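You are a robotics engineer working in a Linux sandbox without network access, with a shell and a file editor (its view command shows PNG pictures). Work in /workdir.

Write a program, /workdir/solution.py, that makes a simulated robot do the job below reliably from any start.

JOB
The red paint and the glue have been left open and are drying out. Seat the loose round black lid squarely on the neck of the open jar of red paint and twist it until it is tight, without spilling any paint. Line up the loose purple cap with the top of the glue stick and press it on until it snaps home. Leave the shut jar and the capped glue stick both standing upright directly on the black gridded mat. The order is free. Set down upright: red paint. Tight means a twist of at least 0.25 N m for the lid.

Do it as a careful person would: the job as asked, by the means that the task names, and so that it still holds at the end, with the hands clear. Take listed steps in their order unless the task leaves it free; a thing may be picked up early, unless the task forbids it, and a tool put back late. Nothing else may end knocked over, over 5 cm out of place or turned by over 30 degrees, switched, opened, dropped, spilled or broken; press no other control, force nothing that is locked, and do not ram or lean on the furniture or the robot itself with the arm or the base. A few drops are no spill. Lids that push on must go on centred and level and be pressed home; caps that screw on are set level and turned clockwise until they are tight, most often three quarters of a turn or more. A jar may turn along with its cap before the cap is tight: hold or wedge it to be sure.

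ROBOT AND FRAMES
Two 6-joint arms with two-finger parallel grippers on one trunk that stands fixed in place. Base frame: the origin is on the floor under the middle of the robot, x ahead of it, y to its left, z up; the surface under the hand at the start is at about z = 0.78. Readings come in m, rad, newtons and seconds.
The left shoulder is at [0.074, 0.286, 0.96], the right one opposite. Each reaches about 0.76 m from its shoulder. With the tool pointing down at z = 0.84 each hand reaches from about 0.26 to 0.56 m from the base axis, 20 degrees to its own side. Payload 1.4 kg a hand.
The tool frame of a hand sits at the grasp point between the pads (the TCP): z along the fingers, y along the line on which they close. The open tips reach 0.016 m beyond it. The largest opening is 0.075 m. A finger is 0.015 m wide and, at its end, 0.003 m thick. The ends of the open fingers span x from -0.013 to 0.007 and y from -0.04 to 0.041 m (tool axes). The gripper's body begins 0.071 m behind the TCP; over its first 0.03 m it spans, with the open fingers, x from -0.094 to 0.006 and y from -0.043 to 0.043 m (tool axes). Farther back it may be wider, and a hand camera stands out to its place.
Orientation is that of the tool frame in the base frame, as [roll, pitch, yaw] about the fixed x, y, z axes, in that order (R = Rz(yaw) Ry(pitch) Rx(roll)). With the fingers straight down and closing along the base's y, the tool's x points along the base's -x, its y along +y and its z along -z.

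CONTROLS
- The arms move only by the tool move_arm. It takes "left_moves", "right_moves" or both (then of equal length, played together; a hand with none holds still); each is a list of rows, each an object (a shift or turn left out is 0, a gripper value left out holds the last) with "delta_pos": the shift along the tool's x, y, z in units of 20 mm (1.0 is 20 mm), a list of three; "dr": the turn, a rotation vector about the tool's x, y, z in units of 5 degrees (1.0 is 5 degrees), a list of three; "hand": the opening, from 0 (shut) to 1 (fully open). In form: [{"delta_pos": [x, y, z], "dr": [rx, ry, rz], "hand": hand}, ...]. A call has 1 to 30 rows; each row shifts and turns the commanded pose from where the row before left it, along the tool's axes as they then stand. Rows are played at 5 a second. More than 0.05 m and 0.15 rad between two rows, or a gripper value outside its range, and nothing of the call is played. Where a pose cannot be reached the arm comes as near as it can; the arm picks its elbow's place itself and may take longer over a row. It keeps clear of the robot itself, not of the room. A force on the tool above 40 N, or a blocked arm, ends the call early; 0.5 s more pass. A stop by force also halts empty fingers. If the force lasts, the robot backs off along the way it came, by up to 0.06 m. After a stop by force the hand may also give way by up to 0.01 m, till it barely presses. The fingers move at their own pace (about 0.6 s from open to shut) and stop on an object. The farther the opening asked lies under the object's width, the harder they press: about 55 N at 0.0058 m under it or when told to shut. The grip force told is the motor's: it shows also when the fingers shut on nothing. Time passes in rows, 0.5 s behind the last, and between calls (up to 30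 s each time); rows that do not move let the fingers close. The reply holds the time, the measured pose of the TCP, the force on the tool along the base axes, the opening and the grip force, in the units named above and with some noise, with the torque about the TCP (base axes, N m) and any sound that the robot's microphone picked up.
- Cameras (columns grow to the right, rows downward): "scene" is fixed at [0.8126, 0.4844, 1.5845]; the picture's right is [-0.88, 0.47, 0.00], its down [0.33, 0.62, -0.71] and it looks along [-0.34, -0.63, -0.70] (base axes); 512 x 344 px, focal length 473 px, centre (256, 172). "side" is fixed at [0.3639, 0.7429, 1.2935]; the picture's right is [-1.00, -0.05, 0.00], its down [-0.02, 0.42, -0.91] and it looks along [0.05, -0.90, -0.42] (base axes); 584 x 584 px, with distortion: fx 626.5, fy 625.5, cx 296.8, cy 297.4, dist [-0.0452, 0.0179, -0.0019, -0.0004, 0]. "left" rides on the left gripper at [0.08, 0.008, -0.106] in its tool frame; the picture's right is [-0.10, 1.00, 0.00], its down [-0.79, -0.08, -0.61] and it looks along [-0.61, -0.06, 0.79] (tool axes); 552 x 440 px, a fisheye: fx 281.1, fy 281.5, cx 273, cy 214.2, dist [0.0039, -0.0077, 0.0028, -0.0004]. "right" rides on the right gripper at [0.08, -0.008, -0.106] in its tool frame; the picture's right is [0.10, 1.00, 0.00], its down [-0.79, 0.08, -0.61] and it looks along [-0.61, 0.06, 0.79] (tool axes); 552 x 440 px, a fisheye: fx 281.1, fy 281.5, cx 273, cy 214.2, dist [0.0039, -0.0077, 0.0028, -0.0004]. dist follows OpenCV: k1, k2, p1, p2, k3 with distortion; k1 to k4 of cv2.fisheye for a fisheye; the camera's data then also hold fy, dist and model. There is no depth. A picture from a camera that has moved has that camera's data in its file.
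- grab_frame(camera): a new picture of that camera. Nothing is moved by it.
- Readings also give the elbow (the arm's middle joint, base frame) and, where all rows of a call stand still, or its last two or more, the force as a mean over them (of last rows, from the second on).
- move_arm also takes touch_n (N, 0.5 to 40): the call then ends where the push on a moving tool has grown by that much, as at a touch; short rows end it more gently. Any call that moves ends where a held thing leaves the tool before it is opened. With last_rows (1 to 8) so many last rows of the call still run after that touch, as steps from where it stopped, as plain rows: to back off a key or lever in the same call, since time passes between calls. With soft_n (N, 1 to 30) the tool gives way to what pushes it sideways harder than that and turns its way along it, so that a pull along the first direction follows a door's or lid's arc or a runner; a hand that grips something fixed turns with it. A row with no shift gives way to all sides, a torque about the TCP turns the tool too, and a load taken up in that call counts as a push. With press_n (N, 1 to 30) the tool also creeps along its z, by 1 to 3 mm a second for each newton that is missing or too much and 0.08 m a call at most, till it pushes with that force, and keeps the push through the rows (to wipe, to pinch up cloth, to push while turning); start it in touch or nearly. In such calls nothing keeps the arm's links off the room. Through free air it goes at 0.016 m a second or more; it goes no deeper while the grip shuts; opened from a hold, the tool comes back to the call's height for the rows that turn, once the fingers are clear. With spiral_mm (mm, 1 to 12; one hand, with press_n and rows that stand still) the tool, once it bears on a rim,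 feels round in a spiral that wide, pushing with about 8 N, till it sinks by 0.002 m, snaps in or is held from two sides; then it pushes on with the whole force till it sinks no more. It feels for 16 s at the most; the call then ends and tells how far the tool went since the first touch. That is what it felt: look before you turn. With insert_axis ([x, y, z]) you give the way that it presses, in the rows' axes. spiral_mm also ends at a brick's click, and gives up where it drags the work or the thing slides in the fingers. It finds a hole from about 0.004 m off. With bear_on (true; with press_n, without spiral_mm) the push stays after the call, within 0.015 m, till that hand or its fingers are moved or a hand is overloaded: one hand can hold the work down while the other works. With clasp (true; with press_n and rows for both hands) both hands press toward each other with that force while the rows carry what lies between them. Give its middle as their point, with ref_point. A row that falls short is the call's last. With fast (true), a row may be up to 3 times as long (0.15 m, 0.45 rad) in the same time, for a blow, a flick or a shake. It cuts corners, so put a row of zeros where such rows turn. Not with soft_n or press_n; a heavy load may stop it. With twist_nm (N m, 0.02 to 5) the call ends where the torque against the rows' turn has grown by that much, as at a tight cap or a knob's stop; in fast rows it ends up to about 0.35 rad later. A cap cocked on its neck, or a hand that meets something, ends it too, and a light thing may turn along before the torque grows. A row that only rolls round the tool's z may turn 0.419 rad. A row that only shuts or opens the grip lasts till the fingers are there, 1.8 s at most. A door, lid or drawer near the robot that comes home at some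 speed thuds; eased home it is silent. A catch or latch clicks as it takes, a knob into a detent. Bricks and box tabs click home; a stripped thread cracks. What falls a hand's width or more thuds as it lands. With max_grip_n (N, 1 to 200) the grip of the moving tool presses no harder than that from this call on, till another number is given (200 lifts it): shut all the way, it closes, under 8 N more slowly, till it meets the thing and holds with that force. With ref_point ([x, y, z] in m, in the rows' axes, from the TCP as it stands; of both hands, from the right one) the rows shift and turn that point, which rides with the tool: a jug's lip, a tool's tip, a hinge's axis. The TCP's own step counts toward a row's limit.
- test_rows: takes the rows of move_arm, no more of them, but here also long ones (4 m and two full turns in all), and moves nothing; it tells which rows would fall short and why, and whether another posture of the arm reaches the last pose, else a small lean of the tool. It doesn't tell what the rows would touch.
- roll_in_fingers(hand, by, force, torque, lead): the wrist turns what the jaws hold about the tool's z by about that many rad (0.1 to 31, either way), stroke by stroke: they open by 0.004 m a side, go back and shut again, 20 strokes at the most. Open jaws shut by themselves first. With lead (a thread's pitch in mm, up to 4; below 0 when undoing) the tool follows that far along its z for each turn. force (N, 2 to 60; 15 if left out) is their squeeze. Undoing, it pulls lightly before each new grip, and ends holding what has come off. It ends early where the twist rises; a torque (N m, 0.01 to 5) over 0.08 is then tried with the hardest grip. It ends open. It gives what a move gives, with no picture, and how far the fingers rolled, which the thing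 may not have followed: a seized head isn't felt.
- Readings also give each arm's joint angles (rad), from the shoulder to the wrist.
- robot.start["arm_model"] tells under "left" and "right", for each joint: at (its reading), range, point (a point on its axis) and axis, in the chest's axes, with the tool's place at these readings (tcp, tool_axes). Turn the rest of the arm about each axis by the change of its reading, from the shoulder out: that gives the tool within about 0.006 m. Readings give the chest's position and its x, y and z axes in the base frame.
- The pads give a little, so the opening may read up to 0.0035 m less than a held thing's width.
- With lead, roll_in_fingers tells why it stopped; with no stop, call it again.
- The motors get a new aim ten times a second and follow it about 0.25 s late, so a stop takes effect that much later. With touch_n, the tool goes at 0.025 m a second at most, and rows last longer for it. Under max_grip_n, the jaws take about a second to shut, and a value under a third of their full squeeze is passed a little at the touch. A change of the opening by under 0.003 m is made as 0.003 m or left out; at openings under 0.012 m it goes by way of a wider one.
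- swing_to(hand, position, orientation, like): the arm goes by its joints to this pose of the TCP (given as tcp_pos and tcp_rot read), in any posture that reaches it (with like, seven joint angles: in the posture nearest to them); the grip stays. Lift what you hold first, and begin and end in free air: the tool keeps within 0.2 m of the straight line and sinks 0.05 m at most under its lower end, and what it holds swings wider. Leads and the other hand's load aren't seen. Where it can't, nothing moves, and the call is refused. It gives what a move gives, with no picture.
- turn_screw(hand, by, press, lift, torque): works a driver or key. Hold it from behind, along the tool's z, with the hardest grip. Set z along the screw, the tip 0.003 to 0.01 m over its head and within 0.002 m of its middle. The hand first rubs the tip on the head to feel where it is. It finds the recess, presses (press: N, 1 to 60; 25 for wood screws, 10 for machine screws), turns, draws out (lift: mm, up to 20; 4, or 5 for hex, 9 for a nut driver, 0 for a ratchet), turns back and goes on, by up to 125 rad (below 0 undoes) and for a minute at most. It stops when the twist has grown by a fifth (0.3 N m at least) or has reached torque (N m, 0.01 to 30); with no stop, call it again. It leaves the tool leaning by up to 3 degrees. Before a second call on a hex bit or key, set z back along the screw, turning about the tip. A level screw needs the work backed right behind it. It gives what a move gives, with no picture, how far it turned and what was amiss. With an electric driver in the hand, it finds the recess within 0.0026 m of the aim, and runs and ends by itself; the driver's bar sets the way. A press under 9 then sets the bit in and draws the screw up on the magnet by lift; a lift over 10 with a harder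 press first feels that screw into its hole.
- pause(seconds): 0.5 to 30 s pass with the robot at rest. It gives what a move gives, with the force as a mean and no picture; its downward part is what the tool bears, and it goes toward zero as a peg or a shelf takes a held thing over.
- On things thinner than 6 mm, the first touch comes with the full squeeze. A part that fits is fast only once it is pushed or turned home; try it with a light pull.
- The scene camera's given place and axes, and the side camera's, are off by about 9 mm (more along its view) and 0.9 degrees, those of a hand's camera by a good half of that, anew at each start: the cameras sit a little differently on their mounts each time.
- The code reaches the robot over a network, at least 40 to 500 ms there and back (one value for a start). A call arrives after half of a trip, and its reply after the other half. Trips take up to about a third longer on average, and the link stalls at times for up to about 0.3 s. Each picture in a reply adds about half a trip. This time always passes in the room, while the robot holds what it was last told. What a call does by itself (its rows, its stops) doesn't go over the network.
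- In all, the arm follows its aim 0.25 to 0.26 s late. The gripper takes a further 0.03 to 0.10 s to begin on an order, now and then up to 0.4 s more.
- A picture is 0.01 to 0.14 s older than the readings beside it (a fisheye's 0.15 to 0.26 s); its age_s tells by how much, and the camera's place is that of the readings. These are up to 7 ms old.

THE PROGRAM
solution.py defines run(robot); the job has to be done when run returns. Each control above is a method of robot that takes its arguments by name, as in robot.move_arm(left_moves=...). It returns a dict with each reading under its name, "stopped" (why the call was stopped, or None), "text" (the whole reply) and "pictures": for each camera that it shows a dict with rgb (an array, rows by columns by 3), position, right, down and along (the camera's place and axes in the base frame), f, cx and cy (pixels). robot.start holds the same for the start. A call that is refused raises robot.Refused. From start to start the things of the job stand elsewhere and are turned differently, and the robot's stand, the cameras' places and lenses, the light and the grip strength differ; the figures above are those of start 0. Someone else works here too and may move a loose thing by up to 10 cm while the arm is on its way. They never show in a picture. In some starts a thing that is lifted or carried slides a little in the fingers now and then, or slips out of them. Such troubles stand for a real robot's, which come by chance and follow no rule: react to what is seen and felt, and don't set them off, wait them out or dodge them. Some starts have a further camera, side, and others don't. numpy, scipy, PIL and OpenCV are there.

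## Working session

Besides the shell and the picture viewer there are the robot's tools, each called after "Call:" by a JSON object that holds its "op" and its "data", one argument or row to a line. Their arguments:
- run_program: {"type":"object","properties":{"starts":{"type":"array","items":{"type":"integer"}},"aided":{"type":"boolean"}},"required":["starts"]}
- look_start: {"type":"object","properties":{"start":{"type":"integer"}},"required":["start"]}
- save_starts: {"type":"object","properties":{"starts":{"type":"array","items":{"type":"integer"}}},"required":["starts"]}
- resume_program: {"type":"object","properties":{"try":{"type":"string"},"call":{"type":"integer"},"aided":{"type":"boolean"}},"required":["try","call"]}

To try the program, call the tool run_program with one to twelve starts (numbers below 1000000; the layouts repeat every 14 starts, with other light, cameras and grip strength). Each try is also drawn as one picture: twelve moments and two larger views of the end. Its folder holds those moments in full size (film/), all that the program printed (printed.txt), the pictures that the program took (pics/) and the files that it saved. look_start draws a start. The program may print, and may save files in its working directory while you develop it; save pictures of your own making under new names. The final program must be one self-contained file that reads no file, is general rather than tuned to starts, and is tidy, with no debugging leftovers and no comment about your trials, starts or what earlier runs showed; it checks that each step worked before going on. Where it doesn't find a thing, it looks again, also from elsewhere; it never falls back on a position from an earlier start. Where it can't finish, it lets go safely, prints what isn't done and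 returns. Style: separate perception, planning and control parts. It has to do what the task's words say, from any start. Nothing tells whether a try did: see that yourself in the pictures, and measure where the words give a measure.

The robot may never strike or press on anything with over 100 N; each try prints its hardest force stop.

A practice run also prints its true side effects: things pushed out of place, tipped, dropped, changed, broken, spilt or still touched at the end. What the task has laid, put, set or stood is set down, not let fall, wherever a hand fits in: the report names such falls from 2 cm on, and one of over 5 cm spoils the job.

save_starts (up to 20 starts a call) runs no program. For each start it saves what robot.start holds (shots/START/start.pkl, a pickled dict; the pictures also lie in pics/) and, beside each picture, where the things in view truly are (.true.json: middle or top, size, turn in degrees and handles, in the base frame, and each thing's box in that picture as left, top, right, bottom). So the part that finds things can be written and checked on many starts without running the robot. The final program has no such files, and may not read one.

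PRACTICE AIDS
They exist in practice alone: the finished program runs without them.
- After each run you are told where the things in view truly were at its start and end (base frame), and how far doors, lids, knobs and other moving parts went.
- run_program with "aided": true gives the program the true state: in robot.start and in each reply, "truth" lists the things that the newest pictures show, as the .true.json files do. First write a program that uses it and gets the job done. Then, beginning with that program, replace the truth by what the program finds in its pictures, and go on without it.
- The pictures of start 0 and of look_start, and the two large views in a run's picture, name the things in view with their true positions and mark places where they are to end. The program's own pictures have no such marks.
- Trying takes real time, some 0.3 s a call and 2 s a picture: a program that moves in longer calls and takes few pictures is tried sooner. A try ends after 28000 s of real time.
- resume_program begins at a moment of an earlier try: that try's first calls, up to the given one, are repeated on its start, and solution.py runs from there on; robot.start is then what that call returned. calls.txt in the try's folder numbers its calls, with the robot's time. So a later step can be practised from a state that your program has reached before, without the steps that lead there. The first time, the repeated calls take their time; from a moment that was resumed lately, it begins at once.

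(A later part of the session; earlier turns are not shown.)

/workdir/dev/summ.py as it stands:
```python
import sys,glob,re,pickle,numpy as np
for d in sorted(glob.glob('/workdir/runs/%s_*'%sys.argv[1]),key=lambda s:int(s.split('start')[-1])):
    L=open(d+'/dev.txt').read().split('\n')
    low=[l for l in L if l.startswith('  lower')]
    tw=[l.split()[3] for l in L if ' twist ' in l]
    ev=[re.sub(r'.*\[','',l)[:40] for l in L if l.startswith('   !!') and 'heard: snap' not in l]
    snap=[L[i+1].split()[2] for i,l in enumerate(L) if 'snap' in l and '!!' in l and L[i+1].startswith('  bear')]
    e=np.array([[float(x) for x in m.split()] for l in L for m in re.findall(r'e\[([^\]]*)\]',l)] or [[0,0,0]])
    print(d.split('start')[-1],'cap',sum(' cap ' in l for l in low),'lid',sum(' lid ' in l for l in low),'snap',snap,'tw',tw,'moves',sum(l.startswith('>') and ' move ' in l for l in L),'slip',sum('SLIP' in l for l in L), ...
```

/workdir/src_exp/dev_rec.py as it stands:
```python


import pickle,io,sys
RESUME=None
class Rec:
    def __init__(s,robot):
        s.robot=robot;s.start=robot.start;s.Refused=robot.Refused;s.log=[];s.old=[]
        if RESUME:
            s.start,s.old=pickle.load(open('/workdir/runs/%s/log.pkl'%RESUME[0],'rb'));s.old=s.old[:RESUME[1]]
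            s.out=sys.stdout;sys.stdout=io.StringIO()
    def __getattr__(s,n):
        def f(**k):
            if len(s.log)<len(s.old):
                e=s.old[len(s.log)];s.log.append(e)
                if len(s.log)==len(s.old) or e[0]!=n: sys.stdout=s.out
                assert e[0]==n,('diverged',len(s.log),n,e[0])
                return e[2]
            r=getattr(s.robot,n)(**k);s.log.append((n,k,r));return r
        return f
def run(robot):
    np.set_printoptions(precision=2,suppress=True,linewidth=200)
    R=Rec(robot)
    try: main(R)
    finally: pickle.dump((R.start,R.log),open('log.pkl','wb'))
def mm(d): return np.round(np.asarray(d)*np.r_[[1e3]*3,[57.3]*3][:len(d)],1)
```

Call:
{"op": "run_program", "data": {
  "starts": [44,50,51,52,53,54],
  "aided": true
}}

```text
start 44: the program ran to its end; ended at 488 s after 257 calls; force stops 0; side effects: none; picture: runs/030_start44/film.png
truly, at the start (base frame, m): brick red paint jar middle [0.353, 0.047, 0.809], turned -171.0 degrees; glass craft mat top [0.695, -0.05, 0.786], turned -90.0 degrees; glue stick middle [0.423, -0.16, 0.82], turned 68.0 degrees; lid middle [0.43, 0.15, 0.786], turned -90.0 degrees; glue stick cap middle [0.43, -0.2, 0.793], turned -90.0 degrees; brown crayon twist knob middle [0.547, -0.194, 0.794], turned to 1260.0 degrees (shut 0.0, open 1260.0); brown crayon middle [0.579, -0.154, 0.794], turned -129.0 degrees; brown crayon stick middle [0.613, -0.112, 0.794], slid to 0.028 (shut 0.0, open 0.028); glazed brick panel middle [0.575, 0.28, 0.782], turned -85.0 degrees
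truly, at the end (base frame, m): brick red paint jar middle [0.587, 0.133, 0.815], turned 159.0 degrees; glass craft mat top [0.695, -0.05, 0.786], turned -90.0 degrees; glue stick middle [0.565, -0.255, 0.826], turned 51.0 degrees; glue stick cap middle [0.565, -0.255, 0.862], turned -175.0 degrees; blank grey board middle [0.565, 0.43, 0.781], turned -93.0 degrees; wet paste panel middle [0.57, -0.375, 0.782], turned -96.0 degrees; glazed brick panel middle [0.575, 0.28, 0.782], turned -85.0 degrees; paste spreader middle [0.575, 0.55, 0.784], turned -12.0 degrees; brown crayon twist knob middle [0.547, -0.194, 0.794], turned to 1260.0 degrees (shut 0.0, open 1260.0); heat tool switch middle [0.645, -0.591, 0.84], slid to -0.0 (shut 0.0, open 0.014); blank grey board middle [0.655, 0.435, 0.781], turned -86.0 degrees; heat tool middle [0.649, -0.574, 0.807], turned -102.0 degrees; lid middle [0.587, 0.133, 0.841], turned -18.0 degrees; brown crayon middle [0.579, -0.154, 0.794], turned -129.0 degrees; backing board middle [0.67, 0.295, 0.781], turned -94.0 degrees; brown crayon cap middle [0.68, -0.24, 0.806], turned -90.0 degrees
truly, parts that move: brown crayon twist knob turns from 0 (shut) to 1260 (open) degrees: 1260 at the start, 1260 to 1260 on the way, 1260 at the end; brown crayon stick slides from 0 (shut) to 28 (open) mm: 28 at the start, 28 to 28 on the way, 28 at the end; heat tool switch slides from 0 (shut) to 14 (open) mm: -0 at the start, -0 to -0 on the way, -0 at the end; white crayon twist knob turns from 0 (shut) to 1260 (open) degrees: 630 at the start, 630 to 630 on the way, 630 at the end; black crayon twist knob turns from 0 (shut) to 1260 (open) degrees: 630 at the start, 630 to 630 on the way, 630 at the end
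INJECT shift seat_lid lid [38.8 -13.2 0.0]
Setback: the lid is not where it was.
INJECT shift run_down paint jar [18.7 -30.5 0.0]
Setback: the paint jar is not where it was.
INJECT shift tighten paint jar [15.6 55.3 0.0]
Setback: the paint jar is not where it was.
Done: jar and glue stick are shut and stand on the mat.

start 50: the program ran to its end; ended at 480 s after 247 calls; force stops 0; side effects: none; picture: runs/030_start50/film.png
truly, at the start (base frame, m): brick red paint jar middle [0.357, 0.055, 0.809], turned -69.0 degrees; glass craft mat top [0.695, -0.05, 0.786], turned -90.0 degrees; glue stick middle [0.349, -0.133, 0.82], turned -13.0 degrees; glue stick cap middle [0.43, -0.2, 0.793], turned -90.0 degrees; lid middle [0.43, 0.15, 0.786], turned -90.0 degrees; brown crayon twist knob middle [0.547, -0.194, 0.794], turned to 1260.0 degrees (shut 0.0, open 1260.0); brown crayon middle [0.579, -0.154, 0.794], turned -129.0 degrees; brown crayon stick middle [0.613, -0.112, 0.794], slid to 0.028 (shut 0.0, open 0.028); wet paste panel middle [0.57, -0.375, 0.782], turned -96.0 degrees; glazed brick panel middle [0.575, 0.28, 0.782], turned -85.0 degrees; brown crayon cap middle [0.68, -0.24, 0.806], turned -90.0 degrees
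truly, at the end (base frame, m): brick red paint jar middle [0.585, 0.139, 0.815], turned -127.0 degrees; glass craft mat top [0.695, -0.05, 0.786], turned -90.0 degrees; glue stick middle [0.564, -0.069, 0.826], turned -34.0 degrees; blank grey board middle [0.565, 0.43, 0.781], turned -93.0 degrees; wet paste panel middle [0.57, -0.375, 0.782], turned -96.0 degrees; paste spreader middle [0.575, 0.55, 0.784], turned -12.0 degrees; glazed brick panel middle [0.575, 0.28, 0.782], turned -85.0 degrees; brown crayon twist knob middle [0.547, -0.194, 0.794], turned to 1260.0 degrees (shut 0.0, open 1260.0); heat tool switch middle [0.645, -0.591, 0.84], slid to -0.0 (shut 0.0, open 0.014); blank grey board middle [0.655, 0.435, 0.781], turned -86.0 degrees; heat tool middle [0.649, -0.574, 0.807], turned -102.0 degrees; lid middle [0.585, 0.139, 0.841], turned -75.0 degrees; backing board middle [0.67, 0.295, 0.781], turned -94.0 degrees; brown crayon middle [0.579, -0.154, 0.794], turned -129.0 degrees; brown crayon cap middle [0.68, -0.24, 0.806], turned -90.0 degrees
truly, parts that move: brown crayon twist knob turns from 0 (shut) to 1260 (open) degrees: 1260 at the start, 1260 to 1260 on the way, 1260 at the end; brown crayon stick slides from 0 (shut) to 28 (open) mm: 28 at the start, 28 to 28 on the way, 28 at the end; heat tool switch slides from 0 (shut) to 14 (open) mm: -0 at the start, -0 to -0 on the way, -0 at the end; white crayon twist knob turns from 0 (shut) to 1260 (open) degrees: 630 at the start, 630 to 630 on the way, 630 at the end; black crayon twist knob turns from 0 (shut) to 1260 (open) degrees: 630 at the start, 630 to 630 on the way, 630 at the end
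INJECT shift put_on_mat glue stick [30.2 -28.7 0.0]
Setback: the glue stick is not where it was.
INJECT shift seat_lid lid [-69.5 -0.2 0.0]
Setback: the lid is not where it was.
INJECT shift run_down paint jar [78.1 51.6 0.0]
Setback: the paint jar is not where it was.
Setback: the left arm stopped: stopped in row 7 (left hand): the held thing left the tool; the commanded pose 
Done: jar and glue stick are shut and stand on the mat.

start 51: the program ran to its end; ended at 453 s after 238 calls; force stops 0; side effects: none; picture: runs/030_start51/film.png
truly, at the start (base frame, m): brick red paint jar middle [0.45, 0.078, 0.809], turned 96.0 degrees; glass craft mat top [0.695, -0.05, 0.786], turned -90.0 degrees; glue stick middle [0.473, -0.186, 0.82], turned -60.0 degrees; glue stick cap middle [0.43, -0.2, 0.793], turned -90.0 degrees; brown crayon twist knob middle [0.547, -0.194, 0.794], turned to 1260.0 degrees (shut 0.0, open 1260.0); brown crayon middle [0.579, -0.154, 0.794], turned -129.0 degrees; blank grey board middle [0.565, 0.43, 0.781], turned -93.0 degrees; brown crayon stick middle [0.613, -0.112, 0.794], slid to 0.028 (shut 0.0, open 0.028); lid middle [0.43, 0.15, 0.786], turned -90.0 degrees; paste spreader middle [0.575, 0.55, 0.784], turned -12.0 degrees; glazed brick panel middle [0.575, 0.28, 0.782], turned -85.0 degrees; wet paste panel middle [0.57, -0.375, 0.782], turned -96.0 degrees; brown crayon cap middle [0.68, -0.24, 0.806], turned -90.0 degrees
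truly, at the end (base frame, m): brick red paint jar middle [0.585, 0.134, 0.815], turned 35.0 degrees; glass craft mat top [0.695, -0.05, 0.786], turned -90.0 degrees; glue stick middle [0.564, -0.253, 0.826], turned -71.0 degrees; glue stick cap middle [0.564, -0.253, 0.862], turned -100.0 degrees; blank grey board middle [0.565, 0.43, 0.781], turned -93.0 degrees; wet paste panel middle [0.57, -0.375, 0.782], turned -96.0 degrees; paste spreader middle [0.575, 0.55, 0.784], turned -12.0 degrees; glazed brick panel middle [0.575, 0.28, 0.782], turned -85.0 degrees; brown crayon twist knob middle [0.547, -0.194, 0.794], turned to 1260.0 degrees (shut 0.0, open 1260.0); heat tool switch middle [0.645, -0.591, 0.84], slid to -0.0 (shut 0.0, open 0.014); blank grey board middle [0.655, 0.435, 0.781], turned -86.0 degrees; heat tool middle [0.649, -0.574, 0.807], turned -102.0 degrees; lid middle [0.585, 0.134, 0.841], turned -8.0 degrees; brown crayon middle [0.579, -0.154, 0.794], turned -129.0 degrees; backing board middle [0.67, 0.295, 0.781], turned -94.0 degrees; brown crayon cap middle [0.68, -0.24, 0.806], turned -90.0 degrees
truly, parts that move: brown crayon twist knob turns from 0 (shut) to 1260 (open) degrees: 1260 at the start, 1260 to 1260 on the way, 1260 at the end; brown crayon stick slides from 0 (shut) to 28 (open) mm: 28 at the start, 28 to 28 on the way, 28 at the end; heat tool switch slides from 0 (shut) to 14 (open) mm: -0 at the start, -0 to -0 on the way, -0 at the end; white crayon twist knob turns from 0 (shut) to 1260 (open) degrees: 630 at the start, 630 to 630 on the way, 630 at the end; black crayon twist knob turns from 0 (shut) to 1260 (open) degrees: 630 at the start, 630 to 630 on the way, 630 at the end; green crayon twist knob turns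 from 0 (shut) to 1260 (open) degrees: 630 at the start, 630 to 630 on the way, 630 at the end
INJECT shift cap_glue cap [10.3 36.4 0.0]
Setback: the cap is not where it was.
INJECT shift seat_lid lid [-45.7 -14.9 0.0]
Setback: the lid is not where it was.
INJECT shift tighten paint jar [-17.6 92.3 0.0]
Setback: the paint jar is not where it was.
Done: jar and glue stick are shut and stand on the mat.

start 52: the program ran to its end; ended at 462 s after 230 calls; force stops 0; side effects: none; picture: runs/030_start52/film.png
truly, at the start (base frame, m): brick red paint jar middle [0.439, -0.016, 0.809], turned -107.0 degrees; glass craft mat top [0.695, 0.0, 0.786], turned -90.0 degrees; glue stick middle [0.479, -0.13, 0.82], turned -132.0 degrees; lid middle [0.43, 0.2, 0.786], turned -90.0 degrees; glue stick cap middle [0.43, -0.15, 0.793], turned -90.0 degrees; brown crayon twist knob middle [0.547, -0.144, 0.794], turned to 1260.0 degrees (shut 0.0, open 1260.0); brown crayon middle [0.579, -0.104, 0.794], turned -129.0 degrees; glazed brick panel middle [0.575, 0.33, 0.782], turned -85.0 degrees; brown crayon stick middle [0.613, -0.062, 0.794], slid to 0.028 (shut 0.0, open 0.028)
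truly, at the end (base frame, m): brick red paint jar middle [0.586, 0.159, 0.815], turned -120.0 degrees; glass craft mat top [0.695, 0.0, 0.786], turned -90.0 degrees; glue stick middle [0.563, -0.198, 0.826], turned -158.0 degrees; blank grey board middle [0.565, 0.48, 0.781], turned -93.0 degrees; wet paste panel middle [0.57, -0.325, 0.782], turned -96.0 degrees; glazed brick panel middle [0.575, 0.33, 0.782], turned -85.0 degrees; glue stick cap middle [0.563, -0.198, 0.862], turned -101.0 degrees; heat tool switch middle [0.645, -0.541, 0.84], slid to -0.0 (shut 0.0, open 0.014); paste spreader middle [0.575, 0.6, 0.784], turned -12.0 degrees; heat tool middle [0.649, -0.524, 0.807], turned -102.0 degrees; blank grey board middle [0.655, 0.485, 0.781], turned -86.0 degrees; lid middle [0.586, 0.159, 0.841], turned -67.0 degrees; backing board middle [0.67, 0.345, 0.781], turned -94.0 degrees; brown crayon twist knob middle [0.547, -0.144, 0.794], turned to 1260.0 degrees (shut 0.0, open 1260.0)
truly, parts that move: brown crayon twist knob turns from 0 (shut) to 1260 (open) degrees: 1260 at the start, 1260 to 1260 on the way, 1260 at the end; brown crayon stick slides from 0 (shut) to 28 (open) mm: 28 at the start, 28 to 28 on the way, 28 at the end; heat tool switch slides from 0 (shut) to 14 (open) mm: -0 at the start, -0 to -0 on the way, -0 at the end; white crayon twist knob turns from 0 (shut) to 1260 (open) degrees: 630 at the start, 630 to 630 on the way, 630 at the end; black crayon twist knob turns from 0 (shut) to 1260 (open) degrees: 630 at the start, 630 to 630 on the way, 630 at the end
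INJECT shift cap_glue cap [-39.1 16.5 0.0]
Setback: the cap is not where it was.
INJECT shift put_on_mat glue stick [-6.6 41.6 0.0]
Setback: the glue stick is not where it was.
INJECT shift seat_lid lid [26.0 -83.3 0.0]
Setback: the lid is not where it was.
Done: jar and glue stick are shut and stand on the mat.

start 53: the program ran to its end; ended at 410 s after 218 calls; force stops 0; side effects: none; picture: runs/030_start53/film.png
truly, at the start (base frame, m): brick red paint jar middle [0.41, -0.037, 0.809], turned 153.0 degrees; glass craft mat top [0.695, -0.05, 0.786], turned -90.0 degrees; glue stick middle [0.43, -0.14, 0.82], turned -38.0 degrees; glue stick cap middle [0.43, -0.2, 0.793], turned -90.0 degrees; lid middle [0.43, 0.15, 0.786], turned -90.0 degrees; brown crayon twist knob middle [0.547, -0.194, 0.794], turned to 1260.0 degrees (shut 0.0, open 1260.0); brown crayon middle [0.579, -0.154, 0.794], turned -129.0 degrees; brown crayon stick middle [0.613, -0.112, 0.794], slid to 0.028 (shut 0.0, open 0.028); wet paste panel middle [0.57, -0.375, 0.782], turned -96.0 degrees; glazed brick panel middle [0.575, 0.28, 0.782], turned -85.0 degrees
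truly, at the end (base frame, m): brick red paint jar middle [0.58, 0.119, 0.815], turned 125.0 degrees; glass craft mat top [0.695, -0.05, 0.786], turned -90.0 degrees; glue stick middle [0.589, -0.249, 0.826], turned -56.0 degrees; blank grey board middle [0.565, 0.43, 0.781], turned -93.0 degrees; wet paste panel middle [0.57, -0.375, 0.782], turned -96.0 degrees; glue stick cap middle [0.589, -0.249, 0.862], turned -24.0 degrees; paste spreader middle [0.575, 0.55, 0.784], turned -12.0 degrees; glazed brick panel middle [0.575, 0.28, 0.782], turned -85.0 degrees; brown crayon twist knob middle [0.547, -0.194, 0.794], turned to 1260.0 degrees (shut 0.0, open 1260.0); blank grey board middle [0.655, 0.435, 0.781], turned -86.0 degrees; heat tool middle [0.649, -0.574, 0.807], turned -102.0 degrees; lid middle [0.58, 0.119, 0.842], turned -54.0 degrees; backing board middle [0.67, 0.295, 0.781], turned -94.0 degrees; brown crayon middle [0.579, -0.154, 0.794], turned -129.0 degrees; brown crayon cap middle [0.68, -0.24, 0.806], turned -90.0 degrees
truly, parts that move: brown crayon twist knob turns from 0 (shut) to 1260 (open) degrees: 1260 at the start, 1260 to 1260 on the way, 1260 at the end; brown crayon stick slides from 0 (shut) to 28 (open) mm: 28 at the start, 28 to 28 on the way, 28 at the end; heat tool switch slides from 0 (shut) to 14 (open) mm: -0 at the start, -0 to -0 on the way, -0 at the end; white crayon twist knob turns from 0 (shut) to 1260 (open) degrees: 630 at the start, 630 to 630 on the way, 630 at the end; black crayon twist knob turns from 0 (shut) to 1260 (open) degrees: 630 at the start, 630 to 630 on the way, 630 at the end
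INJECT shift seat_lid paint jar [-59.6 -48.7 0.0]
INJECT shift run_down paint jar [64.9 15.7 0.0]
Setback: the paint jar is not where it was.
INJECT shift tighten paint jar [1.5 -33.6 0.0]
Setback: the paint jar is not where it was.
Done: jar and glue stick are shut and stand on the mat.

start 54: the program ran to its end; ended at 566 s after 263 calls; force stops 0; side effects: none; picture: runs/030_start54/film.png
truly, at the start (base frame, m): brick red paint jar middle [0.326, 0.137, 0.809], turned 9.0 degrees; glass craft mat top [0.695, 0.0, 0.786], turned -90.0 degrees; glue stick middle [0.415, 0.014, 0.82], turned 38.0 degrees; lid middle [0.43, 0.2, 0.786], turned -90.0 degrees; glue stick cap middle [0.43, -0.15, 0.793], turned -90.0 degrees; brown crayon twist knob middle [0.547, -0.144, 0.794], turned to 1260.0 degrees (shut 0.0, open 1260.0); brown crayon middle [0.579, -0.104, 0.794], turned -129.0 degrees; glazed brick panel middle [0.575, 0.33, 0.782], turned -85.0 degrees; brown crayon stick middle [0.613, -0.062, 0.794], slid to 0.028 (shut 0.0, open 0.028)
truly, at the end (base frame, m): brick red paint jar middle [0.589, 0.06, 0.815], turned -37.0 degrees; glass craft mat top [0.695, 0.0, 0.786], turned -90.0 degrees; glue stick middle [0.567, 0.172, 0.826], turned 48.0 degrees; blank grey board middle [0.565, 0.48, 0.781], turned -93.0 degrees; glazed brick panel middle [0.575, 0.33, 0.782], turned -85.0 degrees; wet paste panel middle [0.57, -0.325, 0.782], turned -96.0 degrees; glue stick cap middle [0.567, 0.172, 0.862], turned -61.0 degrees; heat tool switch middle [0.645, -0.541, 0.84], slid to -0.0 (shut 0.0, open 0.014); paste spreader middle [0.575, 0.6, 0.784], turned -12.0 degrees; heat tool middle [0.649, -0.524, 0.807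], turned -102.0 degrees; blank grey board middle [0.655, 0.485, 0.781], turned -86.0 degrees; backing board middle [0.67, 0.345, 0.781], turned -94.0 degrees; brown crayon twist knob middle [0.547, -0.144, 0.794], turned to 1260.0 degrees (shut 0.0, open 1260.0)
truly, parts that move: brown crayon twist knob turns from 0 (shut) to 1260 (open) degrees: 1260 at the start, 1260 to 1260 on the way, 1260 at the end; brown crayon stick slides from 0 (shut) to 28 (open) mm: 28 at the start, 28 to 28 on the way, 28 at the end; heat tool switch slides from 0 (shut) to 14 (open) mm: -0 at the start, -0 to -0 on the way, -0 at the end; white crayon twist knob turns from 0 (shut) to 1260 (open) degrees: 630 at the start, 630 to 630 on the way, 630 at the end; black crayon twist knob turns from 0 (shut) to 1260 (open) degrees: 630 at the start, 630 to 630 on the way, 630 at the end
INJECT shift put_on_mat glue stick [-38.9 -85.8 0.0]
Setback: the glue stick is not where it was.
INJECT shift run_down paint jar [60.2 -73.4 0.0]
Setback: the paint jar is not where it was.
INJECT shift tighten paint jar [-5.3 70.6 0.0]
Setback: the paint jar is not where it was.
Done: jar and glue stick are shut and stand on the mat.
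```

```bash
cd /workdir && wc -l src/*.py && cat mk.sh && grep -n "SHIFT\|DROP\|MAXCALLS" src/dev_rec.py | head -20 && python3 dev/summ.py 030
```

```text
   134 src/dev_rec.py
   633 src/p1.py
   239 src/p1b.py
   139 src/p2.py
   299 src/p3.py
   196 src/p4.py
   522 src/p5.py
    33 src/x1.py
    21 src/x10.py
    24 src/x11.py
    44 src/x2.py
    51 src/x3.py
    22 src/x4.py
    41 src/x5.py
    15 src/x6.py
    53 src/x7.py
    34 src/x8.py
    55 src/x9.py
    30 src/x_common.py
  2585 total
#!/bin/sh
cd /workdir/src; cat p1.py p1b.py p2.py p3.py p4.py p5.py $@ > ../solution.py; cd ..; python3 -c "import solution"
5:MAXCALLS=600
6:DROP=[]
7:SHIFT=3
21:            if len(s.log)>MAXCALLS: raise RuntimeError('call cap')
121:    _D.update(todo=list(DROP),rng=np.random.default_rng(int(robot.start['pictures']['scene']['rgb'][::7,::7].sum())))
122:    _D['shift']=list(_D['rng'].permutation('cap_glue seat_lid run_down tighten put_on_mat'.split())[:SHIFT]) if SHIFT else []
44 cap 2 lid 1 snap ['18'] tw ['0.723'] moves 2 slip 0 nolock 3 emax 3.4 rej 3 []
50 cap 1 lid 1 snap ['13'] tw ['0.581'] moves 4 slip 0 nolock 3 emax 3.9 rej 3 ["'stopped in row 7 (left hand): the held "]
51 cap 1 lid 1 snap ['13'] tw ['0.503'] moves 2 slip 0 nolock 1 emax 3.9 rej 3 []
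52 cap 1 lid 1 snap ['13'] tw ['0.590'] moves 3 slip 0 nolock 2 emax 5.7 rej 3 []
53 cap 1 lid 1 snap ['13'] tw ['0.520'] moves 2 slip 0 nolock 1 emax 2.5 rej 4 []
54 cap 1 lid 2 snap ['13'] tw ['0.509'] moves 4 slip 0 nolock 1 emax 2.2 rej 4 []
```

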